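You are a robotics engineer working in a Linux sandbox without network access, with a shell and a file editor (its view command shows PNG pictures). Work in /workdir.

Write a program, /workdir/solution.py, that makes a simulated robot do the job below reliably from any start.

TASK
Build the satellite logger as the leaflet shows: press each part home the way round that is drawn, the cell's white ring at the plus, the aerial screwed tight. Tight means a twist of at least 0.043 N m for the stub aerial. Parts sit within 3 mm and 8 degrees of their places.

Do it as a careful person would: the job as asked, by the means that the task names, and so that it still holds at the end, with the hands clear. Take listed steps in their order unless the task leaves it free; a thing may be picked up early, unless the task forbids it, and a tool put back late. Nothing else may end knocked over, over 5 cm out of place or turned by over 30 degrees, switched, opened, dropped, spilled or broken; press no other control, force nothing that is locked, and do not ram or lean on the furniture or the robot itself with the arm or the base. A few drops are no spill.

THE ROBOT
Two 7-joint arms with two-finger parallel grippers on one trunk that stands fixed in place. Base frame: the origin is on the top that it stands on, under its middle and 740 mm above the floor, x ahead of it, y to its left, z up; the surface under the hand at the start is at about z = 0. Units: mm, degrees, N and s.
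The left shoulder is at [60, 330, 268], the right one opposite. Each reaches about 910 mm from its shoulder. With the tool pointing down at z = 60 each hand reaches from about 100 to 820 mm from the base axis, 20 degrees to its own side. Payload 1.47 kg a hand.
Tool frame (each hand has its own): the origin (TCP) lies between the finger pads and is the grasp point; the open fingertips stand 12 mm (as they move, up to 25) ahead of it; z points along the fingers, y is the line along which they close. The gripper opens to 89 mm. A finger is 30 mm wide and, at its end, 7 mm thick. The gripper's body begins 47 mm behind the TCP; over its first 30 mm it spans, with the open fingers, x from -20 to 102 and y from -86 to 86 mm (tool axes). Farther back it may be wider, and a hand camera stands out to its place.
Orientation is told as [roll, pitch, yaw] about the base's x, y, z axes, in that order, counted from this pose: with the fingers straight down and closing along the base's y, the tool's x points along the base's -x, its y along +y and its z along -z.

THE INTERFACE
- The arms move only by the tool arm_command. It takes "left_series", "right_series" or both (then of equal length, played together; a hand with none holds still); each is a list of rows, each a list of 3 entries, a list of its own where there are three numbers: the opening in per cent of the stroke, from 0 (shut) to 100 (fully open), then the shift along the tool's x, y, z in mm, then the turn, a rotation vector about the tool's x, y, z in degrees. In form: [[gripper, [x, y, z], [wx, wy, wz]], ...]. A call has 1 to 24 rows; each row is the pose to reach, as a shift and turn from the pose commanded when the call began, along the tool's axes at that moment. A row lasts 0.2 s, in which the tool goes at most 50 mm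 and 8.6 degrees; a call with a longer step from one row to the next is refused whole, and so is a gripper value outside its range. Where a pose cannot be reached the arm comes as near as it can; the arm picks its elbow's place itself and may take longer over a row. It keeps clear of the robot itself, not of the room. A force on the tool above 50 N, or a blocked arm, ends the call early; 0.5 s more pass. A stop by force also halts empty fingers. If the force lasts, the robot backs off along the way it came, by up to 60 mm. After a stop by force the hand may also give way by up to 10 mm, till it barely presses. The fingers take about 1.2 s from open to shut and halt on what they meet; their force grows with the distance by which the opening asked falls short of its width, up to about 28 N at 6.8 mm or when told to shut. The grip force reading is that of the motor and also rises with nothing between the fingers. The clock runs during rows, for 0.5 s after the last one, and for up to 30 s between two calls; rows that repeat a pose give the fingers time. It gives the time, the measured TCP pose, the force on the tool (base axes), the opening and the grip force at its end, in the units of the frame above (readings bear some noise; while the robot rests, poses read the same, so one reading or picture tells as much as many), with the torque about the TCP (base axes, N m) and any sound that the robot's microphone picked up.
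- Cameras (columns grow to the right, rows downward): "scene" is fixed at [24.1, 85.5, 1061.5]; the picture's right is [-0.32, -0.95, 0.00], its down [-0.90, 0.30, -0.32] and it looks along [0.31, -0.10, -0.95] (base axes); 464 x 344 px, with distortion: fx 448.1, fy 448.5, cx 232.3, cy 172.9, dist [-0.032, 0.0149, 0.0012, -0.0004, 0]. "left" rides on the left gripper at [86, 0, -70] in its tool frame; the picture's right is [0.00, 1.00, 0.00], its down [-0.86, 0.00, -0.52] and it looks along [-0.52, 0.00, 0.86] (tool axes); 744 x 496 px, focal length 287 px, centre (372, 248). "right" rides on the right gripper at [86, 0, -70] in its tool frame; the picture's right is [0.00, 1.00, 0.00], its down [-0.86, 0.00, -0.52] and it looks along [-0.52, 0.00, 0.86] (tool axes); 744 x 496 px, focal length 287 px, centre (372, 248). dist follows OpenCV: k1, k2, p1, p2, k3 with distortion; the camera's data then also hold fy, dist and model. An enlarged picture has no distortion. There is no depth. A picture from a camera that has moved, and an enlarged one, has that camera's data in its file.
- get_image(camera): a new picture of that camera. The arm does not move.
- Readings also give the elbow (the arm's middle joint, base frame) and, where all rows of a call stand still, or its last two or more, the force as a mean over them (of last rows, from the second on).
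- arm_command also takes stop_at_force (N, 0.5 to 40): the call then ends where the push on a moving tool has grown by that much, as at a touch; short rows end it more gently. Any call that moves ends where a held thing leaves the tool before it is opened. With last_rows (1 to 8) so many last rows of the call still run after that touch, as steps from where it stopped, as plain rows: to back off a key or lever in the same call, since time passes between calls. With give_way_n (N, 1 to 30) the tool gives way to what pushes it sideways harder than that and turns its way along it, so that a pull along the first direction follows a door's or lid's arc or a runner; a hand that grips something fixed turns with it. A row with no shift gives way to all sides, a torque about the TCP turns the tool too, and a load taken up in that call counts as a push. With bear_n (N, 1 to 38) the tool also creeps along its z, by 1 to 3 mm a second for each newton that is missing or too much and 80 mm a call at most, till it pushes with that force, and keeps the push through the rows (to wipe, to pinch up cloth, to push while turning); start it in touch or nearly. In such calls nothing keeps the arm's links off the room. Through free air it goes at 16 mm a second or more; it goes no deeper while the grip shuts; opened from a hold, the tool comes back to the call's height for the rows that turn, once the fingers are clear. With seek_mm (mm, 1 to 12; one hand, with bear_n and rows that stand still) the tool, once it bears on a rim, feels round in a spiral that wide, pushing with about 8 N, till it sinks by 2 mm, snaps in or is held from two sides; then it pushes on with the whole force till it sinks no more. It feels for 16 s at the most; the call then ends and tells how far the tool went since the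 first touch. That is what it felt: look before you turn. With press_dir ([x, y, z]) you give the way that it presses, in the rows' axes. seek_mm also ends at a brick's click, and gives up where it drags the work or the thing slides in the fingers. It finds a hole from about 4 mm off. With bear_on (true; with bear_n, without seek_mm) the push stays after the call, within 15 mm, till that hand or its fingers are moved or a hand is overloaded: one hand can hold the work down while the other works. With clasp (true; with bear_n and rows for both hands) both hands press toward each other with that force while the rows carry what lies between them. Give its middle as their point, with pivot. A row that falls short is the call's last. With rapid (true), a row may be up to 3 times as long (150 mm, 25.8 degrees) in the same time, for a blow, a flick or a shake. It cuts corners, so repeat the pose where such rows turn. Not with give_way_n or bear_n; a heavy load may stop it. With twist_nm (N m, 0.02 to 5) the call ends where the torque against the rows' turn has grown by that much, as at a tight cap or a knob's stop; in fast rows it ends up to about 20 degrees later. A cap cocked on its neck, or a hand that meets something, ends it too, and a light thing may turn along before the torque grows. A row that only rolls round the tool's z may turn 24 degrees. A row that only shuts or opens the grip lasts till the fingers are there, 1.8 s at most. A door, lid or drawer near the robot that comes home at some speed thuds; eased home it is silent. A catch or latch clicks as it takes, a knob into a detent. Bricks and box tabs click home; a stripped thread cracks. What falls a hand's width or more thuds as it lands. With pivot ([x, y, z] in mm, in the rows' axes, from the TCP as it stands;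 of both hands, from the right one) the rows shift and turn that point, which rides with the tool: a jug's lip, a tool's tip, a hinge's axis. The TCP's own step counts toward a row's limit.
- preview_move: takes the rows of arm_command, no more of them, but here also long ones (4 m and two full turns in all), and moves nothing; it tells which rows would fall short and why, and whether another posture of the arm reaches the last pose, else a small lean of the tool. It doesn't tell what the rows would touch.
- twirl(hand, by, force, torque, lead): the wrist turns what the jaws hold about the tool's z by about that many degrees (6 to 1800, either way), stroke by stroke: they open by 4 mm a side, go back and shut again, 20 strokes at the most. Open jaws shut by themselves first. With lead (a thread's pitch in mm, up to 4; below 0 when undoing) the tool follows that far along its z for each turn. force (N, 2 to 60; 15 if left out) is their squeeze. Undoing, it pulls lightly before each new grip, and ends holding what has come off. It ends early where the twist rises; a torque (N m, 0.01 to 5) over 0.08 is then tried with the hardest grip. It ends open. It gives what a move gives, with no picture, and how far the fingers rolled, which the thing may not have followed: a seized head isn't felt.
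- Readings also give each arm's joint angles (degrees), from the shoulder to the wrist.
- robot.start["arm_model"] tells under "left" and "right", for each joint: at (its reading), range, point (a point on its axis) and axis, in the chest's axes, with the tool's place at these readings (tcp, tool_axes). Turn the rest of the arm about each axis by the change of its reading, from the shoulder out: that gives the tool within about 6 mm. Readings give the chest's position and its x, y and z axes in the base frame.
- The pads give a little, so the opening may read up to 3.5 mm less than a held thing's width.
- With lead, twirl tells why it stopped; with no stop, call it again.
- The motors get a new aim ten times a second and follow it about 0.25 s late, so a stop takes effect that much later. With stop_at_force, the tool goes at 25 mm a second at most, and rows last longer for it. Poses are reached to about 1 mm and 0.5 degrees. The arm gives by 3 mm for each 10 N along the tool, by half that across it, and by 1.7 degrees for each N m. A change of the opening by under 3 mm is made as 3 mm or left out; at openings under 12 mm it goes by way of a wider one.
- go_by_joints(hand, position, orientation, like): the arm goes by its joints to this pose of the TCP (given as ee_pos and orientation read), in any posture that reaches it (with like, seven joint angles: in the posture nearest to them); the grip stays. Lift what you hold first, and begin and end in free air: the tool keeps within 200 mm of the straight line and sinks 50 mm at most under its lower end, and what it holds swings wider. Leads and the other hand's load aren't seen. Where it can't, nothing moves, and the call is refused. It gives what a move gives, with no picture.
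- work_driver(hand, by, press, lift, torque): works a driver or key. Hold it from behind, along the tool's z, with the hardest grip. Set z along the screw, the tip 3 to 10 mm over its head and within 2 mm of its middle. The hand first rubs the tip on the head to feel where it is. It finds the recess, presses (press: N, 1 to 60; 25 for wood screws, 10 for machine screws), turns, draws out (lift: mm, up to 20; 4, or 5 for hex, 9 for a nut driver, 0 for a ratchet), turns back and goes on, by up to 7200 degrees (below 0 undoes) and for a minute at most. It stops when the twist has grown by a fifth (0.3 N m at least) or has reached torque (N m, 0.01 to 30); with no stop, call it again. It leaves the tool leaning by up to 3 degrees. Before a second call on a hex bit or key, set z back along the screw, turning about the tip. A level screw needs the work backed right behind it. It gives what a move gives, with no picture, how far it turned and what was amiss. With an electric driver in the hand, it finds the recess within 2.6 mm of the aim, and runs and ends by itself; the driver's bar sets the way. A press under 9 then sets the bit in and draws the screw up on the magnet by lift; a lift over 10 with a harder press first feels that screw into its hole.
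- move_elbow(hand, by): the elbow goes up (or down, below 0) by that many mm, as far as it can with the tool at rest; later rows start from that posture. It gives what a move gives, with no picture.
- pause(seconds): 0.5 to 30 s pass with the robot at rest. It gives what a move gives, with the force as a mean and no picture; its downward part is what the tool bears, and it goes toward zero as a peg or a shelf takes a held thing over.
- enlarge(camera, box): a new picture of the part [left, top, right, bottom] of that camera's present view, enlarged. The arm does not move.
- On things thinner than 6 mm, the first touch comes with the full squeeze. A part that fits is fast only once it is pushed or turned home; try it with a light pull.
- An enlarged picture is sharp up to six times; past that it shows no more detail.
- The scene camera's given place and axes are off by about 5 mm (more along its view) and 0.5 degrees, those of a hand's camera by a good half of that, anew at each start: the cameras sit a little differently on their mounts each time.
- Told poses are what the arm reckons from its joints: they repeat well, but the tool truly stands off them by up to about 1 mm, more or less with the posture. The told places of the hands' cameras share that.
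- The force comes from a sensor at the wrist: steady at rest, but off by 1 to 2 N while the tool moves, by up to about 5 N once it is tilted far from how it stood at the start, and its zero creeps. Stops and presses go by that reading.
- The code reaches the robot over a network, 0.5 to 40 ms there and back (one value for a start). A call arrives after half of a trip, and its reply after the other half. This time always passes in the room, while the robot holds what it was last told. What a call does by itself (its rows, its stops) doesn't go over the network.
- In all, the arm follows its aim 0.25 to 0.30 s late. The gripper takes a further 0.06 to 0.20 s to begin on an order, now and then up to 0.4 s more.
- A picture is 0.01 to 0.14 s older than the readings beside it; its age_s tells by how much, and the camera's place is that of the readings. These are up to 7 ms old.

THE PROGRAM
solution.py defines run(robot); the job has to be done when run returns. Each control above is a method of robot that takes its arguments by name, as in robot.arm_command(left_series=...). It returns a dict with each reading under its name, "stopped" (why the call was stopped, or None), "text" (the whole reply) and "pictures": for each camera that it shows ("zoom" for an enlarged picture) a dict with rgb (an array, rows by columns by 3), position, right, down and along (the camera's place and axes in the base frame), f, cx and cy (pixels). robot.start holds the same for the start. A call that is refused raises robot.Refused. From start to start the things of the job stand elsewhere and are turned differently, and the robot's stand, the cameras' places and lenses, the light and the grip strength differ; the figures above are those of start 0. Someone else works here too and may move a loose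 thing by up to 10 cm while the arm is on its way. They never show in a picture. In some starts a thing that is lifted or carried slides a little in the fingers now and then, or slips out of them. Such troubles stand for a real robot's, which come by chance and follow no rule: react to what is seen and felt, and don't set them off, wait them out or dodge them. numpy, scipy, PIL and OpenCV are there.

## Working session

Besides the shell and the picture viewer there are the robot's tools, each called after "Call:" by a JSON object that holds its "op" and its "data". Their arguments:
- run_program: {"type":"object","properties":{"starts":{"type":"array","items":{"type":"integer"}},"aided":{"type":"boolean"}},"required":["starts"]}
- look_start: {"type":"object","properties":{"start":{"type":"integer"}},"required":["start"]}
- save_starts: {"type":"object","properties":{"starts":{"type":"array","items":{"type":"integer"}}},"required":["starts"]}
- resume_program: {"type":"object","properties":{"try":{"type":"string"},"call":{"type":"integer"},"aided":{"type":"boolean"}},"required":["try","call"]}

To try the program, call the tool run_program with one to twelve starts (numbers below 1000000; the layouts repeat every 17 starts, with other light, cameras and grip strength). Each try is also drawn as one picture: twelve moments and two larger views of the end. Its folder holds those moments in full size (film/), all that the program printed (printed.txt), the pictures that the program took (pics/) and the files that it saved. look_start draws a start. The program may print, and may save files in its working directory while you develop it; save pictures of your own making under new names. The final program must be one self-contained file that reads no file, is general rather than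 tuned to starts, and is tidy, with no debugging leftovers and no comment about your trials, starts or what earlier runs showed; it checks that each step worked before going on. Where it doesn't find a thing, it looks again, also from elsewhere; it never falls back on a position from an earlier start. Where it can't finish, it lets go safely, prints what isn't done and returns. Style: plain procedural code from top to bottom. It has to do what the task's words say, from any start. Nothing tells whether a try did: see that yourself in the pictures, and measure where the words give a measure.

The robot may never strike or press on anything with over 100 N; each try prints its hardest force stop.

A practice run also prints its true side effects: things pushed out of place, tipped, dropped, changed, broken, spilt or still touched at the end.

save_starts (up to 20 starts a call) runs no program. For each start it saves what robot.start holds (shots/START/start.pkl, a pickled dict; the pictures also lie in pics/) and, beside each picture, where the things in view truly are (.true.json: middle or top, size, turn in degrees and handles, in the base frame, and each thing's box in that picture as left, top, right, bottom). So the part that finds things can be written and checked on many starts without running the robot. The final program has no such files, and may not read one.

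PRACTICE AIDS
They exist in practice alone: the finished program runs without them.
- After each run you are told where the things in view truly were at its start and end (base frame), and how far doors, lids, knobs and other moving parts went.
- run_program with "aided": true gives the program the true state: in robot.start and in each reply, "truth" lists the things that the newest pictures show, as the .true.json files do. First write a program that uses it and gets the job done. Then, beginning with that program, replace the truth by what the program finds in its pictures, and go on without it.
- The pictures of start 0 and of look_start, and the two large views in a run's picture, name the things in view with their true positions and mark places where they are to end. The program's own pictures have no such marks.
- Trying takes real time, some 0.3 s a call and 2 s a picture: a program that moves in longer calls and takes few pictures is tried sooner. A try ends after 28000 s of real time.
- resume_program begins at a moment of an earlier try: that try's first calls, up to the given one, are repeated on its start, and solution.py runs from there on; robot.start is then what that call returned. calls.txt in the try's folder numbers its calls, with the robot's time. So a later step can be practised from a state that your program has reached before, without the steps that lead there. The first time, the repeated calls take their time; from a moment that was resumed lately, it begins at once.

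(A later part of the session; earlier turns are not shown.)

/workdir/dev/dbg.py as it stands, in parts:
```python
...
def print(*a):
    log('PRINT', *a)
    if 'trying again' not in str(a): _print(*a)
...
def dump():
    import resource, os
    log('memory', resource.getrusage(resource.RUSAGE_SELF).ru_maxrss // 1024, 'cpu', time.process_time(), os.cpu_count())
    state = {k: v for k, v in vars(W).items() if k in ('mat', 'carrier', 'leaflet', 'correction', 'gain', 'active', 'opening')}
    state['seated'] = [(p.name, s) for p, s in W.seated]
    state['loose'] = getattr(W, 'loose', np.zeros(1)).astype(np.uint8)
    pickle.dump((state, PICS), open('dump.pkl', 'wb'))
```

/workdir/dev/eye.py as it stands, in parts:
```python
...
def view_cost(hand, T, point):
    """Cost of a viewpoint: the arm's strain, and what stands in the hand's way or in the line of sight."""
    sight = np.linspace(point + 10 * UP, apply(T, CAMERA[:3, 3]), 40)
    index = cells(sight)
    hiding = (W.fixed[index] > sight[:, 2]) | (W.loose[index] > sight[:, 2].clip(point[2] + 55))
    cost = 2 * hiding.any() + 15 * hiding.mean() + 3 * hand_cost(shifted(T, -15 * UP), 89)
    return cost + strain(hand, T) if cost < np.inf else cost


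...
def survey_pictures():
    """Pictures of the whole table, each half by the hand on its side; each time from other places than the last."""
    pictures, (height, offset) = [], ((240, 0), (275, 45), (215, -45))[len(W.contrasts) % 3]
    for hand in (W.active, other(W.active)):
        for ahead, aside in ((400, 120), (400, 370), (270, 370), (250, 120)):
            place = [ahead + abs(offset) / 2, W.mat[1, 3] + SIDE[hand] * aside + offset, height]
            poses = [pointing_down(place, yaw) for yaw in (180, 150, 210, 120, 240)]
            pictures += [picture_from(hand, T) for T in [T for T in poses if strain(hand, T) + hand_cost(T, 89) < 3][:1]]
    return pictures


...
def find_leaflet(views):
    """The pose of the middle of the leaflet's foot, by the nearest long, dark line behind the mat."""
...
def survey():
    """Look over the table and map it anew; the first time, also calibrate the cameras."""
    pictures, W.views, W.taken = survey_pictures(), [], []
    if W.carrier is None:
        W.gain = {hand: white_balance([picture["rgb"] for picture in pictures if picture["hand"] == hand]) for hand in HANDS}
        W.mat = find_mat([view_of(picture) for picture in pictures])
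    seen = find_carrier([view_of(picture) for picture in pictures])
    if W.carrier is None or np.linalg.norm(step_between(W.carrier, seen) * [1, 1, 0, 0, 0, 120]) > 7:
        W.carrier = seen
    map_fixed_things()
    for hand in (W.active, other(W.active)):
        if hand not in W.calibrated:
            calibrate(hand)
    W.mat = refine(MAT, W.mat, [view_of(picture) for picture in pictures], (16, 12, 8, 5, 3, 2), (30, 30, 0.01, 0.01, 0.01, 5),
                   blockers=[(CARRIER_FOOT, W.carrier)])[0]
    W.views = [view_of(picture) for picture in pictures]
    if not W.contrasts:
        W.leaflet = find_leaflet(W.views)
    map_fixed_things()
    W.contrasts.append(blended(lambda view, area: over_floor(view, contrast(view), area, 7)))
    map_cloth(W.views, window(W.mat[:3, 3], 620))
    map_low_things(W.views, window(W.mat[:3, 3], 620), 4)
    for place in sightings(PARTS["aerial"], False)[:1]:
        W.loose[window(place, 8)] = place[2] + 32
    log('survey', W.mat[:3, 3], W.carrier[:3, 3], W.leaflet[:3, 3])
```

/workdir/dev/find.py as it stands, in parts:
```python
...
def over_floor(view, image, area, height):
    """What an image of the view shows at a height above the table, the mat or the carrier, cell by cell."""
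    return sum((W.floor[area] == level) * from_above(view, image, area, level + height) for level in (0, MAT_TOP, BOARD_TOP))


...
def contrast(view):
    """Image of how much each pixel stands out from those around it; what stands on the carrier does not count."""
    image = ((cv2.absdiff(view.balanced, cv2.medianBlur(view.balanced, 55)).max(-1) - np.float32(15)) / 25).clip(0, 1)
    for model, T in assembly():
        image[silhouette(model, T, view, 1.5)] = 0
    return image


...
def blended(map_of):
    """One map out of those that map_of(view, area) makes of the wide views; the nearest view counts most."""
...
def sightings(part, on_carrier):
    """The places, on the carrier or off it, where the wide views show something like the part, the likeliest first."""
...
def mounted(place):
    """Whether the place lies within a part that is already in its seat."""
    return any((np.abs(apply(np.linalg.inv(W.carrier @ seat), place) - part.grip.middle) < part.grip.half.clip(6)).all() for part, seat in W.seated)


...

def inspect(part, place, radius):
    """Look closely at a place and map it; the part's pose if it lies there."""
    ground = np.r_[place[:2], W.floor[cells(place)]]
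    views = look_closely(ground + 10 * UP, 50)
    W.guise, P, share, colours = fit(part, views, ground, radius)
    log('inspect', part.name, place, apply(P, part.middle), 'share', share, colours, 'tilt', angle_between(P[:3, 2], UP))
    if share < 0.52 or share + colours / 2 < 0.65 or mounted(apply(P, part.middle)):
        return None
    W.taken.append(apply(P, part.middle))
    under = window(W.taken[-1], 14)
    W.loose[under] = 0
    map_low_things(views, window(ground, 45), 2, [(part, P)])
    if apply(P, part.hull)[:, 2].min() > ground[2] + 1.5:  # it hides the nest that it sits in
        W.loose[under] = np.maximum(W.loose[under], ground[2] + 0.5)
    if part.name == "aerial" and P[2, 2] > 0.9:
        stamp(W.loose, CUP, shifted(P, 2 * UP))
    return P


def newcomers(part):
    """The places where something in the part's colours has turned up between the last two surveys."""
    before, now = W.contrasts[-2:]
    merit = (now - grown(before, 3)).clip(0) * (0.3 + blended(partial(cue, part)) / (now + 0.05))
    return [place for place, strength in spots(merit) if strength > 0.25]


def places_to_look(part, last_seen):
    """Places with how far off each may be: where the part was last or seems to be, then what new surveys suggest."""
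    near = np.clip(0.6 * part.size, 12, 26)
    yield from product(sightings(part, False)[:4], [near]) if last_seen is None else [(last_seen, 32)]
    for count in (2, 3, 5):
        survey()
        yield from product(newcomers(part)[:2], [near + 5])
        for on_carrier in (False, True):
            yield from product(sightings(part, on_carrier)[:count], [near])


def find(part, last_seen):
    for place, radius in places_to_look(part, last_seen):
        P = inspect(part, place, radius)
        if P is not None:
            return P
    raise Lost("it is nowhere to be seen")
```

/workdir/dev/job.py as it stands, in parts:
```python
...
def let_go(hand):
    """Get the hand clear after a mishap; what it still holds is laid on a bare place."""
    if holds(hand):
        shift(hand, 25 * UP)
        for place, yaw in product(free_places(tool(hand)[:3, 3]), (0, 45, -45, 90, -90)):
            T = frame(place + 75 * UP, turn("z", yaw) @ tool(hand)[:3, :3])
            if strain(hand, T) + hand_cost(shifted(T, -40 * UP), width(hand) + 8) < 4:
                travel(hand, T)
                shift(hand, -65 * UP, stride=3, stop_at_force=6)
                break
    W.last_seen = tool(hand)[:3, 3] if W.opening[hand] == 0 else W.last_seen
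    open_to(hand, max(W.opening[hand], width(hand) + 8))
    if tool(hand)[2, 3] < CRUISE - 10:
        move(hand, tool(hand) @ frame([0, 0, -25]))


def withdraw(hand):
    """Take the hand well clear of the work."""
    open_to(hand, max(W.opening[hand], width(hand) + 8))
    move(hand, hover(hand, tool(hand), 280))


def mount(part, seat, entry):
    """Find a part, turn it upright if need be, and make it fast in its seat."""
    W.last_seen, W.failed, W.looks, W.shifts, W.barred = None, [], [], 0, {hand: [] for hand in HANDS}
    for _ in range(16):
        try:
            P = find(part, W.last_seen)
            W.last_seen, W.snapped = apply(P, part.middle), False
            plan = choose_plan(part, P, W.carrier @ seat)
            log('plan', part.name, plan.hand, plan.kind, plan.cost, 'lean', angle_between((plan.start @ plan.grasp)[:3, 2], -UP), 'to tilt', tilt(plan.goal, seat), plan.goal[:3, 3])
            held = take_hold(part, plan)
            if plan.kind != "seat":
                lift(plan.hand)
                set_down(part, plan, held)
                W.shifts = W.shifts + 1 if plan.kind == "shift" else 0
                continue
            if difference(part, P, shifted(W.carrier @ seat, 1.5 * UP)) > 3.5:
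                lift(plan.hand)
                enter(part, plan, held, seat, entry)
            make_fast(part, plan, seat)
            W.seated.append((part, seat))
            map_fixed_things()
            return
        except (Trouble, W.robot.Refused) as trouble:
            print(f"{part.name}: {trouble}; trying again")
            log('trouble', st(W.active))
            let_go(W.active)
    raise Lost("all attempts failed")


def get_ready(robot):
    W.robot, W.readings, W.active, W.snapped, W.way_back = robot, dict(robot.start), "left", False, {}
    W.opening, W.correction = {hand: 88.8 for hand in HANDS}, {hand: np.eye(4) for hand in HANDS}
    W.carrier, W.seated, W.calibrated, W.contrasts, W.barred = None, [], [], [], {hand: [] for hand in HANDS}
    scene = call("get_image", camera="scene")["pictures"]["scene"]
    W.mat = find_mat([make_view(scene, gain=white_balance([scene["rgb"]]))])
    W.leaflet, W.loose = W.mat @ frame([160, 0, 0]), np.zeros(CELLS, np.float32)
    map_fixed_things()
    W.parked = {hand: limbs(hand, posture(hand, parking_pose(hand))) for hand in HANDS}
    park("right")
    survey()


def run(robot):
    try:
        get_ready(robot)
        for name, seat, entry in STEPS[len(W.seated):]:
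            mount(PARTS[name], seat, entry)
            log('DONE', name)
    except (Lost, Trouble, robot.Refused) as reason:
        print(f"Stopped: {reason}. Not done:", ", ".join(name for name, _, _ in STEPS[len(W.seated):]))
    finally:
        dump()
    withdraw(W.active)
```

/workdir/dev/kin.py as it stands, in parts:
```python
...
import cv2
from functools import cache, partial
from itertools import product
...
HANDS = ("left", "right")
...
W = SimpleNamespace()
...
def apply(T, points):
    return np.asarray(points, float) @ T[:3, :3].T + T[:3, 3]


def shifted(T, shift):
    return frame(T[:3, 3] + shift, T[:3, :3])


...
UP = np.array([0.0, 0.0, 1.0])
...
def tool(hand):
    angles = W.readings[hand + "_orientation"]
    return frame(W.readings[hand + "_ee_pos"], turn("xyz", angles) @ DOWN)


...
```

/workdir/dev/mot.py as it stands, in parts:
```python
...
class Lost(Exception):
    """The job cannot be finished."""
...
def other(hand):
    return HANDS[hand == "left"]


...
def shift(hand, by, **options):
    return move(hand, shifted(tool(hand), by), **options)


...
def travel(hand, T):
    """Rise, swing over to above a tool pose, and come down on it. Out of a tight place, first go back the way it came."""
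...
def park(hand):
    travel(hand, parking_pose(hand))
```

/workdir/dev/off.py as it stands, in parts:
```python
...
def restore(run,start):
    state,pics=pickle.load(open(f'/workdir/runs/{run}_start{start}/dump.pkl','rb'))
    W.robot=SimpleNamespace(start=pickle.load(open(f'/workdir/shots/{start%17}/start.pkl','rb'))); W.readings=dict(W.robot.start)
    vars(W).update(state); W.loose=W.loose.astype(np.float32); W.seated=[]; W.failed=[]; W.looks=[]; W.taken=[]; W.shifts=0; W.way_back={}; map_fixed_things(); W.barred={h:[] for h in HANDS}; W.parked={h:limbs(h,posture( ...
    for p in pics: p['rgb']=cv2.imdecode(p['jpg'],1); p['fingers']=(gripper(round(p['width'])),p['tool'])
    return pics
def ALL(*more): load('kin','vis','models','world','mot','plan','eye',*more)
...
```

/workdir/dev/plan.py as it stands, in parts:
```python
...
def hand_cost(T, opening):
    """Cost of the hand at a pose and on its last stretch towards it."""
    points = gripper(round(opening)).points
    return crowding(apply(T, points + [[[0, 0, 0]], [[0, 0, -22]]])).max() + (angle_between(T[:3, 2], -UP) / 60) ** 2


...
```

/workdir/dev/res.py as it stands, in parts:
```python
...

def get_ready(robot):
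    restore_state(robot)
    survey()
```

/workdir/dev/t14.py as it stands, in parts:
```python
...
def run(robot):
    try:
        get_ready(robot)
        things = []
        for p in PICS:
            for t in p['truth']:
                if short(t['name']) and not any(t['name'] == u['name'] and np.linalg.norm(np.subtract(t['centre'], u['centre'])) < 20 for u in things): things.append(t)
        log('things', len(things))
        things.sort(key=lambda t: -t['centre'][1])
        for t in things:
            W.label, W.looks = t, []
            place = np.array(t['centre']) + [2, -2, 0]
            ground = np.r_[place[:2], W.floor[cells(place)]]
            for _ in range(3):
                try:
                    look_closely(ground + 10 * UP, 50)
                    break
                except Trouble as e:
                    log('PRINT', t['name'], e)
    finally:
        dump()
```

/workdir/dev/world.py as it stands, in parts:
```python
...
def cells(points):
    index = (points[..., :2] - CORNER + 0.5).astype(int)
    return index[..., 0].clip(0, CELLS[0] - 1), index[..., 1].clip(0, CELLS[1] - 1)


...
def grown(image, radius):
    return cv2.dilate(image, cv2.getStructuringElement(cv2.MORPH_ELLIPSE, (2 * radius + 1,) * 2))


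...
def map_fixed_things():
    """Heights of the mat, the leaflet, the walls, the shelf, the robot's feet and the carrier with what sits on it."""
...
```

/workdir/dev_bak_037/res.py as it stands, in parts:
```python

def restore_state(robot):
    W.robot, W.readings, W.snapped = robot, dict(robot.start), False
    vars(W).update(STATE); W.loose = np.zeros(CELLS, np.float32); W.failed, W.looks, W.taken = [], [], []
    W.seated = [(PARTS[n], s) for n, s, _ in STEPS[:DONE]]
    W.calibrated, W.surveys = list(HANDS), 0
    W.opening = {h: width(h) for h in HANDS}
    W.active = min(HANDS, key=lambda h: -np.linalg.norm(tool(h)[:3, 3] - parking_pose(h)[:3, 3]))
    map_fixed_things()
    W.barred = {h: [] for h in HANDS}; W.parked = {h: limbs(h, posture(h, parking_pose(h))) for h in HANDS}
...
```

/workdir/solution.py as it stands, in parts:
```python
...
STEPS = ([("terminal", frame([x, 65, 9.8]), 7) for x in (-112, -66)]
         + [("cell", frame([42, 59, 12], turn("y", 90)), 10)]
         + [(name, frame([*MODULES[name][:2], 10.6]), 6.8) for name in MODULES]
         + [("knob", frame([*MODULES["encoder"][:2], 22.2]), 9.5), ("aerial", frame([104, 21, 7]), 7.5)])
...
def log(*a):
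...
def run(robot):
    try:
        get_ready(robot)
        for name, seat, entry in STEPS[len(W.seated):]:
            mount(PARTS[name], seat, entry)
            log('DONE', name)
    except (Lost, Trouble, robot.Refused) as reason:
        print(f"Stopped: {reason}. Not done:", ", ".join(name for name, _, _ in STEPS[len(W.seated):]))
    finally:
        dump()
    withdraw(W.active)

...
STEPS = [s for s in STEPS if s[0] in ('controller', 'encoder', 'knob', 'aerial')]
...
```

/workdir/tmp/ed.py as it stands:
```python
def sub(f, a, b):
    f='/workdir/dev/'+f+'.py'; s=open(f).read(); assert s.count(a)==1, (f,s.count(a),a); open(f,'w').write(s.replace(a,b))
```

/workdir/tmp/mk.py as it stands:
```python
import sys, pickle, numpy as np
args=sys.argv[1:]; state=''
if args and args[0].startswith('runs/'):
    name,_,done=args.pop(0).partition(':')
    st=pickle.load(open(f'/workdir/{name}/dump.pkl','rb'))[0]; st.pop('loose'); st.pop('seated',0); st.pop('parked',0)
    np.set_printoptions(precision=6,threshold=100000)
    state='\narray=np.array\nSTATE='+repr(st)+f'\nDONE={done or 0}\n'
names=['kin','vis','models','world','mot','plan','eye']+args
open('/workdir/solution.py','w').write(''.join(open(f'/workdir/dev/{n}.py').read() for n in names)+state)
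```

```bash
cd /workdir; rm -rf dev_bak_042; cp -r dev dev_bak_042; cat > tmp/e43.py <<'E'
exec(open('/workdir/tmp/ed.py').read())
sub('find','''def inspect(part, place, radius):
    """Look closely at a place and map it; the part's pose if it lies there."""''','''def inspect(part, place, radius, doubt):
    """Look closely at a place and map it; the part's pose if it lies there. The knob has hardly a colour of its own."""''')
sub('find','''    if share < 0.52 or share + colours / 2 < 0.65 or mounted(apply(P, part.middle)):
        return None''','''    if share + colours / 8 < 0.58 - doubt or (share + colours / 2 < 0.65 and part.name != "knob") or mounted(apply(P, part.middle)):
        return None''')
sub('find','''    """The places where something in the part's colours has turned up between the last two surveys."""
    before, now = W.contrasts[-2:]
    merit = (now - grown(before, 3)).clip(0) * (0.3 + blended(partial(cue, part)) / (now + 0.05))''','''    """The places where something in the part's colours has turned up since the work on it began."""
    merit = (W.contrast - grown(W.contrast_before, 3)).clip(0) * (0.3 + blended(partial(cue, part)) / (W.contrast + 0.05))''')
s=open('/workdir/dev/find.py').read()
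s=s[:s.index('def places_to_look')]+'''def places_to_look(part, last_seen):
    """Where the part was last or seems to be, then what new surveys suggest; each with how far off it may be and the doubt allowed."""
    near = np.clip(0.6 * part.size, 12, 26)
    yield from product(sightings(part, False)[:4], [near], [0]) if last_seen is None else [(last_seen, 32, 0.01)]
    for count, doubt in ((2, 0.02), (3, 0.035), (5, 0.05)):
        survey()
        yield from product(newcomers(part)[:count], [near + 5], [doubt])
        for on_carrier in (False, True):
            yield from product(sightings(part, on_carrier)[:count], [near], [doubt])


def find(part, last_seen):
    """The part's pose; places that no hand gets to see are passed over."""
    for place, radius, doubt in places_to_look(part, last_seen):
        with suppress(Trouble):
            P = inspect(part, place, radius, doubt)
            if P is not None:
                return P
    raise Lost(f"the {part.name} is nowhere to be seen")
'''
open('/workdir/dev/find.py','w').write(s)
sub('kin','from functools','from contextlib import suppress\nfrom functools')
sub('eye','''    pictures, (height, offset) = [], ((240, 0), (275, 45), (215, -45))[len(W.contrasts) % 3]
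''','''    pictures, (height, offset) = [], ((240, 0), (275, 45), (215, -45))[W.surveys % 3]
    W.surveys += 1
''')
sub('eye','''    if not W.contrasts:
        W.leaflet = find_leaflet(W.views)
    map_fixed_things()
    W.contrasts.append(blended(lambda view, area: over_floor(view, contrast(view), area, 7)))''','''    if W.contrast is None:
        W.leaflet = find_leaflet(W.views)
    map_fixed_things()
    W.contrast = blended(lambda view, area: over_floor(view, contrast(view), area, 7))''')
sub('eye','3 * hand_cost(shifted(T, -15 * UP), 89)','3 * hand_cost(shifted(T, [12, 0, -22]), 89)')
sub('job','''    W.last_seen, W.failed, W.looks, W.shifts, W.barred = None, [], [], 0, {hand: [] for hand in HANDS}
''','''    W.last_seen, W.failed, W.looks, W.shifts, W.contrast_before = None, [], [], 0, W.contrast
    W.barred = {hand: [] for hand in HANDS}
''')
sub('job','''    raise Lost("all attempts failed")''','''    raise Lost(f"all attempts at the {part.name} failed")''')
sub('job','''    W.carrier, W.seated, W.calibrated, W.contrasts, W.barred = None, [], [], [], {hand: [] for hand in HANDS}
''','''    W.carrier, W.contrast, W.surveys, W.seated, W.calibrated, W.barred = None, None, 0, [], [], {hand: [] for hand in HANDS}
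''')
sub('job','''    park("right")
    survey()
''','''    for _ in range(3):
        try:
            park(other(W.active))
            survey()
            return
        except Trouble as trouble:
            print(f"{trouble}; trying again")
    raise Lost("the workplace could not be made out")
''')
sub('job','''def get_ready(robot):
''','''def get_ready(robot):
    """Set up what the program knows, and look over the workplace."""
''')
sub('job','''    """Get the hand clear after a mishap; what it still holds is laid on a bare place."""''','''    """Get the hand clear after a mishap; what it still holds is laid on a bare place, or else right below."""''')
sub('job','''                travel(hand, T)
                shift(hand, -65 * UP, stride=3, stop_at_force=6)
                break
''','''                with suppress(Trouble):
                    travel(hand, T)
                break
        shift(hand, (W.floor[cells(tool(hand)[:3, 3])] + 10 - tool(hand)[2, 3]) * UP, stride=3, stop_at_force=6)
''')
sub('job','''    finally:
        dump()
    withdraw(W.active)''','''    finally:
        dump()
    with suppress(robot.Refused):
        withdraw(W.active)''')
E
python3 tmp/e43.py; grep -n "contrasts" dev/*.py; cat dev/res.py; cat dev/set.py
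```

```text
dev/res.py:6:    W.calibrated, W.contrasts = list(HANDS), []

def restore_state(robot):
    W.robot, W.readings, W.snapped, W.way_back = robot, dict(robot.start), False, {}
    vars(W).update(STATE); W.loose = np.zeros(CELLS, np.float32); W.failed, W.looks, W.taken = [], [], []
    W.seated = [(PARTS[n], s) for n, s, _ in STEPS[:DONE]]
    W.calibrated, W.contrasts = list(HANDS), []
    W.opening = {h: width(h) for h in HANDS}
    W.active = min(HANDS, key=lambda h: -np.linalg.norm(tool(h)[:3, 3] - parking_pose(h)[:3, 3]))
    map_fixed_things()
    W.barred = {h: [] for h in HANDS}; W.parked = {h: limbs(h, posture(h, parking_pose(h))) for h in HANDS}

def get_ready(robot):
    restore_state(robot)
    survey()
exec(open('/workdir/dev/off.py').read()); ALL('find')
import glob
def log(*a): pass
def short(n): return ([k for k in ('controller','display','receiver','sensor','memory','radio','charg','encoder','terminal','knob','aerial','cell') if k in n] or [''])[0].replace('charg','charger')
def layout(k):
    """restores layout k; gives [(name, truth, pictures)] in the order of the steps"""
    s=34+k; run=glob.glob(f'/workdir/runs/03[567]_start{s}')[0].split('/')[-1][:3]
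    pics=restore(run,s); n=[i for i,p in enumerate(pics) if p['point'] is None]
    W.views=[view_of(pics[i]) for i in n]; items={}
    for p in pics:
        if p['label']: items.setdefault(str(p['label']),(short(p['label']['name']),p['label'],[]))[2].append(p)
    return sorted(items.values(),key=lambda it:list(PARTS).index(it[0]))
def scenes(k):
    """yields (part, pose, seat) step by step with the maps as they would be"""
    S=pickle.load(open(f'/workdir/tmp/scenes{k%2}.pkl','rb'))[k]; s=34+k
    restore(glob.glob(f'/workdir/runs/03[567]_start{s}')[0].split('/')[-1][:3],s); W.active="left"; W.loose=S[0].astype(np.float32); S=S[1:]
    for (n,T,c,patch),(name,seat,entry) in zip(S,STEPS):
        assert n==name
        W.loose[window(c,45)]=patch; W.shifts=0; W.failed=[]
        yield PARTS[n],T,W.carrier@seat
        W.seated.append((PARTS[n],seat)); map_fixed_things()
```

```bash
cd /workdir; sed -i 's/W.calibrated, W.contrasts = list(HANDS), \[\]/W.calibrated, W.contrast, W.surveys = list(HANDS), None, 0/' dev/res.py
cat > dev/head.py <<'E'
"""Builds the satellite logger in the order of its leaflet.

The hands' cameras survey the table and are calibrated on the carrier board. Each part is then found by
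fitting a solid model of it to close views, turned upright or fetched out of a tight place if need be,
measured in the fingers, pressed into its seat by feel and checked there; the aerial is screwed down
until the wrist feels the twist. After a mishap the part is sought anew and the step is taken again.

Poses are 4 x 4 matrices in the base frame, in mm. W holds what the program knows of the workplace.
"""
E
cat > tmp/final.py <<'E'
import re
names=['head','kin','vis','models','world','mot','plan','eye','find','job']
s=''.join(open(f'/workdir/dev/{n}.py').read() for n in names)
s=''.join(l for l in s.splitlines(True) if not l.lstrip().startswith('log('))
s=s.replace('    finally:\n        dump()\n','').replace('in STEPS[len(W.seated):]:\n','in STEPS:\n')
open('/workdir/solution.py','w').write(s)
E
python3 tmp/final.py; python3 -m pyflakes solution.py 2>&1 | head; python3 -c "
import solution; print('ok')"; wc solution.py; tail -45 solution.py; python3 tmp/mk.py find dbg job
```

```text
python3.13: No module named pyflakes
ok
 1739 11842 88746 solution.py
                set_down(part, plan, held)
                W.shifts = W.shifts + 1 if plan.kind == "shift" else 0
                continue
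            if difference(part, P, shifted(W.carrier @ seat, 1.5 * UP)) > 3.5:
                lift(plan.hand)
                enter(part, plan, held, seat, entry)
            make_fast(part, plan, seat)
            W.seated.append((part, seat))
            map_fixed_things()
            return
        except (Trouble, W.robot.Refused) as trouble:
            print(f"{part.name}: {trouble}; trying again")
            let_go(W.active)
    raise Lost(f"all attempts at the {part.name} failed")


def get_ready(robot):
    """Set up what the program knows, and look over the workplace."""
    W.robot, W.readings, W.active, W.snapped, W.way_back = robot, dict(robot.start), "left", False, {}
    W.opening, W.correction = {hand: 88.8 for hand in HANDS}, {hand: np.eye(4) for hand in HANDS}
    W.carrier, W.contrast, W.surveys, W.seated, W.calibrated, W.barred = None, None, 0, [], [], {hand: [] for hand in HANDS}
    scene = call("get_image", camera="scene")["pictures"]["scene"]
    W.mat = find_mat([make_view(scene, gain=white_balance([scene["rgb"]]))])
    W.leaflet, W.loose = W.mat @ frame([160, 0, 0]), np.zeros(CELLS, np.float32)
    map_fixed_things()
    W.parked = {hand: limbs(hand, posture(hand, parking_pose(hand))) for hand in HANDS}
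    for _ in range(3):
        try:
            park(other(W.active))
            survey()
            return
        except Trouble as trouble:
            print(f"{trouble}; trying again")
    raise Lost("the workplace could not be made out")


def run(robot):
    try:
        get_ready(robot)
        for name, seat, entry in STEPS:
            mount(PARTS[name], seat, entry)
    except (Lost, Trouble, robot.Refused) as reason:
        print(f"Stopped: {reason}. Not done:", ", ".join(name for name, _, _ in STEPS[len(W.seated):]))
    with suppress(robot.Refused):
        withdraw(W.active)
```

Call:
{"op": "run_program", "data": {"starts": [91,92,93,94,95,96], "aided": true}}

```text
start 91: the program ran to its end; ended at 2864 s after 1653 calls; force stops 0; side effects: none; picture: runs/043_start91/film.png
truly, at the start (base frame, mm): carrier board middle [308.0, 32.0, 29.0], turned -90.0 degrees; logger controller middle [260.0, 401.0, 14.0], turned 131.0 degrees; logger display middle [253.0, 277.0, 18.0], turned -90.0 degrees; satellite receiver middle [167.0, 161.0, 8.0], turned -18.0 degrees; motion sensor middle [333.0, 207.0, 18.0], turned -90.0 degrees; memory module middle [202.0, 352.0, 14.0], turned -89.0 degrees; radio module middle [389.0, 312.0, 15.0], turned 101.0 degrees; charging module middle [64.0, -187.0, 6.0], turned -148.0 degrees; menu encoder middle [274.0, -150.0, 19.0], turned 154.0 degrees; screw terminal middle [449.0, 53.0, 15.0], turned 104.0 degrees; screw terminal middle [157.0, -220.0, 7.0], turned 139.0 degrees; menu knob middle [124.0, -129.0, 8.0], turned -26.0 degrees; stub aerial middle [323.0, -283.0, 36.0], turned -90.0 degrees; logger cell middle [417.0, -240.0, 17.0], turned -147.0 degrees; leaflet middle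 [599.0, -23.0, 133.0], turned -90.0 degrees; logger work board middle [338.0, 32.0, 9.0], turned -90.0 degrees
truly, at the end (base frame, mm): carrier board middle [308.0, 32.0, 29.0], turned -90.0 degrees; logger controller middle [335.0, 114.0, 40.0], turned -90.0 degrees; logger display middle [270.0, 54.0, 39.0], turned -89.0 degrees; satellite receiver middle [332.0, 61.0, 43.0], turned -90.0 degrees; motion sensor middle [322.0, 12.0, 39.0], turned -90.0 degrees; memory module middle [266.0, 114.0, 40.0], turned -90.0 degrees; radio module middle [316.0, -34.0, 40.0], turned -90.0 degrees; charging module middle [264.0, -50.0, 40.0], turned -90.0 degrees; menu encoder middle [268.0, 0.0, 49.0], turned -90.0 degrees; screw terminal middle [374.0, 98.0, 44.0], turned -90.0 degrees; screw terminal middle [374.0, 144.0, 44.0], turned -90.0 degrees; menu knob middle [268.0, 0.0, 62.0], turned -82.0 degrees; stub aerial middle [330.0, -72.0, 66.0], turned -147.0 degrees; logger cell middle [368.0, -10.0, 44.0], turned -90.0 degrees; logger work board middle [338.0, 32.0, 9.0], turned -90.0 degrees; leaflet middle [602.0, -25.0, 133.0], turned -90.0 degrees

start 92: the program ran to its end; ended at 2474 s after 1514 calls; force stops 0; side effects: none; picture: runs/043_start92/film.png
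truly, at the start (base frame, mm): carrier board middle [308.0, -168.0, 29.0], turned -90.0 degrees; logger controller middle [87.0, 147.0, 6.0], turned -121.0 degrees; logger display middle [253.0, 77.0, 18.0], turned -90.0 degrees; satellite receiver middle [229.0, 169.0, 16.0], turned 60.0 degrees; motion sensor middle [333.0, 7.0, 18.0], turned -90.0 degrees; memory module middle [379.0, 90.0, 14.0], turned -136.0 degrees; radio module middle [352.0, 199.0, 15.0], turned 99.0 degrees; charging module middle [286.0, -546.0, 14.0], turned -56.0 degrees; menu encoder middle [328.0, -516.0, 16.0], turned 136.0 degrees; screw terminal middle [444.0, -248.0, 15.0], turned 171.0 degrees; screw terminal middle [147.0, -392.0, 7.0], turned 155.0 degrees; menu knob middle [190.0, -234.0, 8.0], turned 24.0 degrees; stub aerial middle [323.0, -483.0, 36.0], turned -90.0 degrees; logger cell middle [425.0, -450.0, 17.0], turned 112.0 degrees; leaflet middle [602.0, -115.0, 133.0], turned -89.0 degrees; blue work t-shirt middle [351.0, -677.0, 44.0], its own corners (two of the hem, then the upper outer ends) [[342.0, -583.0, 3.0], [370.0, -688.0, 2.0], [221.0, -596.0, 12.0], [410.0, -608.0, 1.0]], the middle of its top edge [318.0, -787.0, 5.0], 12% lying open
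truly, at the end (base frame, mm): carrier board middle [308.0, -168.0, 29.0], turned -90.0 degrees; logger controller middle [335.0, -86.0, 41.0], turned -90.0 degrees; logger display middle [270.0, -146.0, 39.0], turned -90.0 degrees; satellite receiver middle [332.0, -138.0, 42.0], turned -90.0 degrees; motion sensor middle [322.0, -188.0, 39.0], turned -91.0 degrees; memory module middle [266.0, -86.0, 40.0], turned -91.0 degrees; radio module middle [316.0, -234.0, 40.0], turned -91.0 degrees; charging module middle [264.0, -250.0, 40.0], turned -90.0 degrees; menu encoder middle [268.0, -200.0, 49.0], turned -90.0 degrees; screw terminal middle [374.0, -102.0, 44.0], turned -91.0 degrees; screw terminal middle [374.0, -56.0, 44.0], turned -90.0 degrees; menu knob middle [268.0, -200.0, 62.0], turned -160.0 degrees; stub aerial middle [330.0, -272.0, 66.0], turned -135.0 degrees; logger cell middle [368.0, -210.0, 44.0], turned -91.0 degrees; logger work board middle [338.0, -168.0, 9.0], turned -90.0 degrees; leaflet middle [602.0, -115.0, 133.0], turned -89.0 degrees

start 93: the program ran to its end; ended at 4149 s after 2213 calls; force stops 0; side effects: none; picture: runs/043_start93/film.png
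truly, at the start (base frame, mm): carrier board middle [258.0, 82.0, 29.0], turned -90.0 degrees; logger controller middle [73.0, 153.0, 6.0], turned 173.0 degrees; logger display middle [203.0, 327.0, 18.0], turned -90.0 degrees; satellite receiver middle [238.0, 386.0, 16.0], turned 178.0 degrees; motion sensor middle [283.0, 257.0, 18.0], turned -90.0 degrees; memory module middle [96.0, 440.0, 6.0], turned 70.0 degrees; radio module middle [303.0, 439.0, 15.0], turned 5.0 degrees; menu encoder middle [254.0, -148.0, 16.0], turned 17.0 degrees; screw terminal middle [399.0, 120.0, 15.0], turned 107.0 degrees; screw terminal middle [261.0, -267.0, 15.0], turned 105.0 degrees; stub aerial middle [273.0, -233.0, 36.0], turned -90.0 degrees; logger cell middle [334.0, -191.0, 19.0], turned -109.0 degrees; leaflet middle [542.0, 99.0, 133.0], turned -90.0 degrees; logger work board middle [288.0, 82.0, 9.0], turned -90.0 degrees
truly, at the end (base frame, mm): carrier board middle [258.0, 82.0, 29.0], turned -90.0 degrees; logger controller middle [285.0, 164.0, 40.0], turned -90.0 degrees; logger display middle [220.0, 104.0, 39.0], turned -90.0 degrees; satellite receiver middle [282.0, 112.0, 43.0], turned -90.0 degrees; motion sensor middle [272.0, 62.0, 40.0], turned -90.0 degrees; memory module middle [216.0, 164.0, 40.0], turned -90.0 degrees; radio module middle [266.0, 16.0, 40.0], turned -90.0 degrees; charging module middle [143.0, -257.0, 6.0], turned -105.0 degrees; menu encoder middle [235.0, -145.0, 16.0], turned 77.0 degrees; screw terminal middle [324.0, 194.0, 44.0], turned -90.0 degrees; screw terminal middle [324.0, 148.0, 44.0], turned -90.0 degrees; menu knob middle [157.0, -116.0, 16.0], turned -153.0 degrees; stub aerial middle [273.0, -233.0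, 36.0], turned -90.0 degrees; logger cell middle [318.0, 40.0, 44.0], turned -90.0 degrees; logger work board middle [288.0, 82.0, 9.0], turned -90.0 degrees; blue work t-shirt middle [301.0, -427.0, 44.0], its own corners (two of the hem, then the upper outer ends) [[293.0, -333.0, 3.0], [320.0, -438.0, 2.0], [171.0, -346.0, 12.0], [360.0, -358.0, 1.0]], the middle of its top edge [269.0, -537.0, 5.0], 12% lying open
Stopped: all attempts at the charger failed. Not done: charger, encoder, knob, aerial

start 94: the program ran to its end; ended at 1582 s after 992 calls; force stops 0; side effects: none; picture: runs/043_start94/film.png
truly, at the start (base frame, mm): carrier board middle [308.0, -68.0, 29.0], turned -90.0 degrees; logger controller middle [148.0, 27.0, 6.0], turned 72.0 degrees; logger display middle [253.0, 177.0, 18.0], turned -90.0 degrees; satellite receiver middle [216.0, 280.0, 16.0], turned -178.0 degrees; motion sensor middle [333.0, 107.0, 18.0], turned -90.0 degrees; memory module middle [209.0, 110.0, 14.0], turned -82.0 degrees; radio module middle [167.0, 215.0, 7.0], turned -47.0 degrees; charging module middle [132.0, -155.0, 6.0], turned 41.0 degrees; menu encoder middle [218.0, -269.0, 16.0], turned -67.0 degrees; screw terminal middle [473.0, -78.0, 15.0], turned -20.0 degrees; screw terminal middle [245.0, -440.0, 15.0], turned 42.0 degrees; menu knob middle [284.0, -445.0, 16.0], turned 31.0 degrees; stub aerial middle [323.0, -383.0, 36.0], turned -90.0 degrees; logger cell middle [422.0, -359.0, 17.0], turned -126.0 degrees; leaflet middle [601.0, -31.0, 133.0], turned -91.0 degrees; logger work board middle [338.0, -68.0, 9.0], turned -90.0 degrees
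truly, at the end (base frame, mm): carrier board middle [308.0, -68.0, 29.0], turned -90.0 degrees; logger controller middle [335.0, 14.0, 40.0], turned -90.0 degrees; logger display middle [270.0, -46.0, 39.0], turned -90.0 degrees; satellite receiver middle [332.0, -38.0, 42.0], turned -91.0 degrees; motion sensor middle [322.0, -88.0, 39.0], turned -90.0 degrees; memory module middle [266.0, 14.0, 40.0], turned -91.0 degrees; radio module middle [316.0, -134.0, 40.0], turned -90.0 degrees; charging module middle [264.0, -150.0, 40.0], turned -90.0 degrees; menu encoder middle [268.0, -100.0, 49.0], turned -90.0 degrees; screw terminal middle [374.0, -2.0, 44.0], turned -90.0 degrees; screw terminal middle [374.0, 44.0, 44.0], turned -90.0 degrees; menu knob middle [268.0, -100.0, 62.0], turned 79.0 degrees; stub aerial middle [330.0, -172.0, 66.0], turned -148.0 degrees; logger cell middle [368.0, -110.0, 44.0], turned -90.0 degrees; logger work board middle [338.0, -68.0, 9.0], turned -90.0 degrees; leaflet middle [604.0, -31.0, 133.0], turned -90.0 degrees

start 95: the program ran to its end; ended at 1573 s after 975 calls; force stops 0; side effects: none; picture: runs/043_start95/film.png
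truly, at the start (base frame, mm): carrier board middle [308.0, -18.0, 29.0], turned -90.0 degrees; logger controller middle [186.0, 229.0, 6.0], turned 20.0 degrees; logger display middle [253.0, 227.0, 18.0], turned -90.0 degrees; satellite receiver middle [170.0, 4.0, 8.0], turned -24.0 degrees; motion sensor middle [333.0, 157.0, 18.0], turned -90.0 degrees; memory module middle [86.0, 57.0, 6.0], turned -163.0 degrees; radio module middle [302.0, 220.0, 15.0], turned -151.0 degrees; charging module middle [368.0, -243.0, 17.0], turned 171.0 degrees; menu encoder middle [268.0, -437.0, 16.0], turned 2.0 degrees; screw terminal middle [478.0, -140.0, 15.0], turned -49.0 degrees; screw terminal middle [380.0, -302.0, 15.0], turned -114.0 degrees; menu knob middle [93.0, -146.0, 8.0], turned 174.0 degrees; stub aerial middle [323.0, -333.0, 36.0], turned -90.0 degrees; logger cell middle [417.0, -311.0, 17.0], turned -103.0 degrees; leaflet middle [620.0, -32.0, 133.0], turned -88.0 degrees; logger work board middle [338.0, -18.0, 9.0], turned -90.0 degrees
truly, at the end (base frame, mm): carrier board middle [308.0, -18.0, 29.0], turned -90.0 degrees; logger controller middle [335.0, 64.0, 40.0], turned -90.0 degrees; logger display middle [270.0, 4.0, 39.0], turned -90.0 degrees; satellite receiver middle [332.0, 12.0, 43.0], turned -91.0 degrees; motion sensor middle [322.0, -38.0, 39.0], turned -90.0 degrees; memory module middle [266.0, 64.0, 40.0], turned -90.0 degrees; radio module middle [316.0, -84.0, 40.0], turned -90.0 degrees; charging module middle [264.0, -100.0, 40.0], turned -90.0 degrees; menu encoder middle [268.0, -50.0, 49.0], turned -90.0 degrees; screw terminal middle [374.0, 48.0, 44.0], turned -90.0 degrees; screw terminal middle [374.0, 94.0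, 44.0], turned -90.0 degrees; menu knob middle [268.0, -49.0, 62.0], turned -102.0 degrees; stub aerial middle [330.0, -122.0, 66.0], turned -150.0 degrees; logger cell middle [368.0, -60.0, 44.0], turned -90.0 degrees; logger work board middle [338.0, -18.0, 9.0], turned -90.0 degrees; leaflet middle [620.0, -32.0, 133.0], turned -88.0 degrees

start 96: the program ran to its end; ended at 1553 s after 948 calls; force stops 0; side effects: none; picture: runs/043_start96/film.png
truly, at the start (base frame, mm): carrier board middle [317.0, -101.0, 29.0], turned 8.0 degrees; logger controller middle [285.0, 246.0, 14.0], turned 30.0 degrees; logger display middle [253.0, 177.0, 18.0], turned -90.0 degrees; satellite receiver middle [343.0, 281.0, 16.0], turned 53.0 degrees; motion sensor middle [333.0, 107.0, 18.0], turned -90.0 degrees; memory module middle [135.0, -55.0, 6.0], turned 63.0 degrees; radio module middle [282.0, 37.0, 15.0], turned 16.0 degrees; charging module middle [206.0, -335.0, 14.0], turned -30.0 degrees; menu encoder middle [243.0, -267.0, 16.0], turned -12.0 degrees; screw terminal middle [330.0, 27.0, 15.0], turned -30.0 degrees; screw terminal middle [368.0, -474.0, 9.0], turned -176.0 degrees; menu knob middle [285.0, -302.0, 16.0], turned -115.0 degrees; stub aerial middle [323.0, -383.0, 36.0], turned -90.0 degrees; logger cell middle [445.0, -358.0, 17.0], turned 6.0 degrees; leaflet middle [606.0, -55.0, 133.0], turned -88.0 degrees; logger work board middle [338.0, -68.0, 9.0], turned -90.0 degrees
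truly, at the end (base frame, mm): carrier board middle [317.0, -101.0, 29.0], turned 8.0 degrees; logger controller middle [233.0, -86.0, 41.0], turned 8.0 degrees; logger display middle [301.0, -142.0, 39.0], turned 7.0 degrees; satellite receiver middle [285.0, -82.0, 43.0], turned 7.0 degrees; motion sensor middle [335.0, -85.0, 39.0], turned 7.0 degrees; memory module middle [242.0, -154.0, 40.0], turned 8.0 degrees; radio module middle [382.0, -84.0, 40.0], turned 7.0 degrees; charging module middle [405.0, -134.0, 40.0], turned 8.0 degrees; menu encoder middle [354.0, -137.0, 49.0], turned 8.0 degrees; screw terminal middle [197.0, -52.0, 44.0], turned 8.0 degrees; menu knob middle [354.0, -137.0, 62.0], turned -44.0 degrees; stub aerial middle [417.0, -65.0, 66.0], turned -127.0 degrees; logger cell middle [351.0, -36.0, 44.0], turned 8.0 degrees; leaflet middle [606.0, -55.0, 133.0], turned -88.0 degrees; logger work board middle [338.0, -68.0, 9.0], turned -90.0 degrees
```

```bash
cd /workdir; python3 tmp/final.py; for s in 91 92; do echo "== $s"; grep -E "PRINT" runs/043_start$s/log.txt | cut -c1-120; done; echo; n=$(grep "DONE memory" runs/043_start93/log.txt | sed -E 's/^\[([0-9]+).*/\1/'); echo $n; tmp/d.sh 043_start93 $n
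```

```text
== 91
[244 416] PRINT terminal: it no longer lies where it was; trying again
[795 1430] PRINT receiver: it does not sit home; trying again
== 92
[386 620] PRINT receiver: the arm did not get through; trying again
[528 860] PRINT receiver: it did not come up; trying again
[549 896] PRINT receiver: it did not come up; trying again
[612 994] PRINT receiver: the arm did not get through; trying again
[960 1524] PRINT sensor: it no longer lies where it was; trying again
[991 1584] PRINT sensor: the hand did not get to its place; trying again
[1222 1972] PRINT charger: the arm did not get through; trying again

858
858 DONE memory
873 see [154 -254 12] 0.29 0.26 tilt 13 | 882 see [204 -92 12] 0.32 0.52 tilt 84 | 891 see [247 -150 19] 0.41 0.44 tilt 109 | 900 see [270 -93 16] 0.32 0.51 tilt 112 | 929 SURVEY | 938 see [300 165 44] 0.52 0.72 tilt 6 | 953 see [155 -259 7] 0.35 0.4 tilt 13 | 962 see [247 -150 18] 0.54 0.6 tilt 110 | 962 plan charger right turn 15.9 lean 35 to tilt 40 [373 -86 25] | 967 charger: it no longer lies where it was | 980 see [247 -150 19] 0.57 0.79 tilt 112 | 980 plan charger right turn 12.44 lean 47 to tilt 40 [373 -86 16] | 984 charger: it no longer lies where it was | 998 see [247 -150 19] 0.4 0.54 tilt 109 | 1026 SURVEY | 1041 see [177 -497 7] 0.04 -0.36 tilt 76 | 1061 see [73 630 22] 0.01 0.09 tilt 22 | 1074 see [154 -255 14] 0.34 0.23 tilt 14 | 1083 see [155 -256 13] 0.41 0.23 tilt 39 | 1092 see [217 51 39] 0.37 0.3 tilt 87 | 1100 see [327 193 40] 0.5 0.23 tilt 55 | 1129 SURVEY | 1138 see [274 162 38] 0.69 0.68 tilt 18 | 1154 see [155 -259 7] 0.4 0.34 tilt 9 | 1166 see [247 -150 19] 0.42 0.45 tilt 109 | 1178 see [274 -100 11] 0.22 0.48 tilt 89 | 1190 see [218 48 45] 0.41 0.36 tilt 61 | 1199 see [217 0 40] 0.4 0.29 tilt 89 | 1208 see [182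 55 40] 0.35 0.06 tilt 71 | 1237 SURVEY | 1250 see [299 165 43] 0.52 0.75 tilt 3 | 1261 see [154 -254 13] 0.34 0.21 tilt 42 | 1270 see [248 -153 20] 0.52 0.57 tilt 117 | 1270 plan charger left turn 15.8 lean 62 to tilt 40 [373 -84 16] | 1276 charger: it no longer lies where it was | 1291 see [248 -153 19] 0.54 0.66 tilt 112 | 1291 plan charger right turn 16.4 lean 47 to tilt 40 [375 -86 16] | 1295 charger: it no longer lies where it was | 1309 see [247 -150 19] 0.41 0.59 tilt 109 | 1338 SURVEY | 1350 see [170 -499 15] 0.05 -0.55 tilt 78 | 1363 see [103 668 10] 0.15 -0.26 tilt 87 | 1375 see [156 -258 13] 0.39 0.23 tilt 32 | 1384 see [247 -150 19] 0.4 0.45 tilt 109 | 1393 see [215 0 36] 0.35 0.28 tilt 71 | 1402 see [327 194 36] 0.43 0.26 tilt 27 | 1430 SURVEY | 1443 see [159 -256 14] 0.38 0.28 tilt 40 | 1452 see [248 -153 20] 0.52 0.7 tilt 111 | 1452 plan charger right shift 17.35 lean 1 to tilt 111 [375 -86 20] | 1461 charger: the hand did not get to its place | 1474 see [249 -154 19] 0.46 0.62 tilt 116 | 1501 SURVEY | 1510 see [299 165 43] 0.5 0.76 tilt 2 | 1521 see [154 -255 14] 0.34 0.23 tilt 14 | 1533 see [248 -152 18] 0.51 0.57 tilt 110 | 1533 plan charger right shift 17.37 lean 20 to tilt 110 [224 -209 21] | 1540 ! arm_command stopped in row 3 (right hand): the force on the tool changed by as much as was asked; the c | 1540 charger: the fingers met something | 1553 see [267 -160 15] 0.27 0.55 tilt 116 | 1582 SURVEY | 1597 see [179 -495 9] 0.02 -0.48 tilt 91 | 1617 see [85 641 15] 0.06 -0.32 tilt 101 | 1633 see [156 -261 11] 0.41 0.32 tilt 8 | 1642 see [248 -152 19] 0.51 0.62 tilt 110 | 1642 plan charger right shift 18.51 lean 25 to tilt 110 [224 -209 21] | 1650 charger: the fingers met something | 1666 see [265 -160 20] 0.32 0.54 tilt 117 | 1695 SURVEY | 1707 see [156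 -258 14] 0.38 0.25 tilt 44 | 1716 see [249 -154 20] 0.5 0.57 tilt 118 | 1716 plan charger left turn 18.56 lean 53 to tilt 40 [374 -85 16] | 1730 charger: the fingers did not close on it | 1745 see [235 -147 20] 0.47 0.65 tilt 111 | 1773 SURVEY | 1788 see [231 -146 18] 0.47 0.54 tilt 109 | 1799 see [299 163 42] 0.56 0.73 tilt 0 | 1808 see [234 -146 19] 0.48 0.7 tilt 110 | 1808 plan charger right turn 11.08 lean 30 to tilt 40 [373 -87 16] | 1812 charger: it no longer lies where it was | 1825 see [234 -146 20] 0.47 0.67 tilt 110 | 1853 SURVEY | 1865 see [234 -147 19] 0.52 0.59 tilt 108 | 1865 plan charger right turn 12.53 lean 8 to tilt 40 [373 -84 16] | 1870 charger: it no longer lies where it was | 1884 see [231 -146 19] 0.44 0.59 tilt 109 | 1912 SURVEY | 1924 see [234 -147 19] 0.51 0.5 tilt 108 | 1924 plan charger left turn 13.24 lean 53 to tilt 40 [372 -85 16] | 1930 charger: it no longer lies where it was | 1944 see [235 -146 20] 0.49 0.71 tilt 110 | 1944 plan charger right turn 14.97 lean 20 to tilt 40 [372 -85 16] | 1948 charger: it no longer lies where it was | 1962 see [231 -146 18] 0.44 0.58 tilt 109 | 1990 SURVEY | 2003 see [235 -147 20] 0.42 0.69 tilt 111 | 2012 see [299 164 42] 0.5 0.73 tilt 6 | 2021 see [159 -256 13] 0.41 0.27 tilt 39 | 2030 see [235 -147 21] 0.44 0.64 tilt 111 | 2039 see [216 -2 33] 0.37 0.51 tilt 72 | 2048 see [218 47 40] 0.4 0.33 tilt 83 | 2076 SURVEY | 2088 see [234 -147 18] 0.55 0.47 tilt 108 | 2088 plan charger right turn 16.1 lean 53 to tilt 40 [372 -86 16] | 2103 charger: the fingers did not close on it | 2116 see [232 -151 19] 0.48 0.54 tilt 109 | 2144 SURVEY | 2156 see [235 -151 20] 0.54 0.57 tilt 109 | 2156 plan charger right turn 15.89 lean 4 to tilt 40 [372 -85 16] | 2161 charger: it no longer lies where it was | 2174 see [236 -152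 20] 0.49 0.64 tilt 112 | 2174 plan charger right shift 18.21 lean 26 to tilt 112 [224 -210 20] | 2183 charger: the fingers met something | 2196 see [235 -151 19] 0.51 0.73 tilt 111 | 2196 plan charger right turn 18.25 lean 46 to tilt 40 [373 -87 16] | 2208 ! arm_command stopped in row 1 (right hand): the held thing left the tool; the commanded pose is now the  | 2208 charger: the hand did not get to its place | 2210 Stopped: all attempts at the charger failed. Not done: charger, encoder, knob, aerial | 
```

```bash
cd /workdir; n=$(grep "DONE memory" runs/043_start93/log.txt | sed -E 's/^\[([0-9]+).*/\1/'); tmp/d.sh 043_start93 0 $n; for s in 94 95 96; do echo "== $s"; grep -E "PRINT" runs/043_start$s/log.txt | cut -c1-120; done
```

```text
57 SURVEY | 67 see [144 -257 10] 0.41 0.02 tilt 132 | 77 see [400 119 14] 0.8 0.92 tilt 90 | 77 plan terminal left shift 14.21 lean 0 to tilt 90 [385 230 15] | 110 see [387 238 15] 0.8 0.94 tilt 90 | 110 plan terminal left turn 7.37 lean 60 to tilt 0 [385 235 16] | 149 see [385 233 20] 0.86 0.91 tilt 0 | 149 plan terminal left seat 0.78 lean 0 to tilt 0 [324 193 42] | 194 DONE terminal
207 see [144 -257 12] 0.38 0.09 tilt 136 | 222 see [74 144 10] 0.42 0.22 tilt 138 | 237 see [262 -268 14] 0.75 0.89 tilt 89 | 237 plan terminal right shift 16.75 lean 15 to tilt 89 [371 -82 15] | 276 see [378 -88 14] 0.8 0.91 tilt 90 | 276 plan terminal left turn 9.27 lean 25 to tilt 0 [388 171 16] | 321 see [388 171 20] 0.83 0.87 tilt 0 | 321 plan terminal left seat 0.71 lean 0 to tilt 0 [325 147 41] | 350 DONE terminal
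361 see [335 -190 20] 0.84 0.89 tilt 93 | 361 plan cell left seat 1.39 lean 3 to tilt 0 [318 41 44] | 390 DONE cell
401 see [238 386 19] 0.62 0.92 tilt 1 | 401 plan receiver left shift 5.28 lean 15 to tilt 1 [320 290 17] | 434 see [321 290 19] 0.74 0.9 tilt 0 | 434 plan receiver left seat 0.67 lean 0 to tilt 0 [283 113 42] | 465 DONE receiver
475 see [74 153 7] 0.74 0.46 tilt 0 | 475 plan controller left shift 5.93 lean 30 to tilt 0 [332 259 16] | 511 see [333 258 16] 0.63 0.8 tilt 0 | 511 plan controller left seat 1.25 lean 0 to tilt 0 [286 163 42] | 545 DONE controller
557 see [303 441 16] 0.83 0.91 tilt 0 | 557 plan radio left seat 0.51 lean 0 to tilt 0 [266 16 42] | 592 DONE radio
604 see [284 258 19] 0.71 0.79 tilt 0 | 604 plan sensor left seat 0.76 lean 0 to tilt 0 [273 63 42] | 637 DONE sensor
648 see [203 328 20] 0.74 0.66 tilt 0 | 648 plan display left shift 6.02 lean 30 to tilt 0 [339 259 16] | 682 see [340 260 17] 0.71 0.71 tilt 0 | 682 plan display left seat 0.8 lean 0 to tilt 0 [221 105 42] | 716 DONE display
729 see [95 442 8] 0.79 0.67 tilt 0 | 729 plan memory left shift 6.43 lean 30 to tilt 0 [387 162 16] | 764 see [389 163 17] 0.78 0.87 tilt 0 | 764 plan memory left seat 0.81 lean 0 to tilt 0 [217 164 42] | 792 memory: it is not in the hand as it should be | 797 ! arm_command stopped in row 10 (left hand): the force on the tool changed by as much as was asked; the co | 810 see [321 261 17] 0.82 0.87 tilt 0 | 810 plan memory left seat 1.04 lean 0 to tilt 0 [217 164 42] | 858 DONE memory

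== 94
[618 980] PRINT memory: the fingers did not close on it; trying again
== 95
== 96
[381 648] PRINT controller: it no longer lies where it was; trying again
[890 1397] PRINT aerial: the hand met something; trying again
```

```bash
cd /workdir; cat > tmp/v1.py <<'E'
exec(open('dev/off.py').read()); ALL('find')
def log(*a): pass
pics=restore('043',93)
sel=[p for p in pics if 860<p['call']<=873 and p['point'] is not None]+[p for p in pics if 940<p['call']<=962 and p['point'] is not None]
print([(p['call'],np.round(p['point'])) for p in sel])
print([t for t in sel[0]['truth'] if 'charg' in t['name']])
ims=[cv2.resize(p['rgb'],(560,373)) for p in sel]
cv2.imwrite('tmp/v.png',np.vstack([np.hstack(ims[i:i+3]) for i in range(0,9,3)])[...,::-1])
E
python3 tmp/v1.py
```

```text
[(867, array([ 152., -258.,   18.])), (870, array([ 152., -258.,   18.])), (873, array([ 152., -258.,   18.])), (947, array([ 152., -256.,   18.])), (950, array([ 152., -256.,   18.])), (953, array([ 152., -256.,   18.])), (956, array([ 256., -155.,   18.])), (959, array([ 256., -155.,   18.])), (962, array([ 256., -155.,   18.]))]
[{'name': 'charging module', 'centre': [143.0, -257.0, 6.0], 'size': [20.0, 24.0, 13.0], 'yaw': -105.0, 'tilt': 0, 'foot_top_z': [0.0, 13.0]}]
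```

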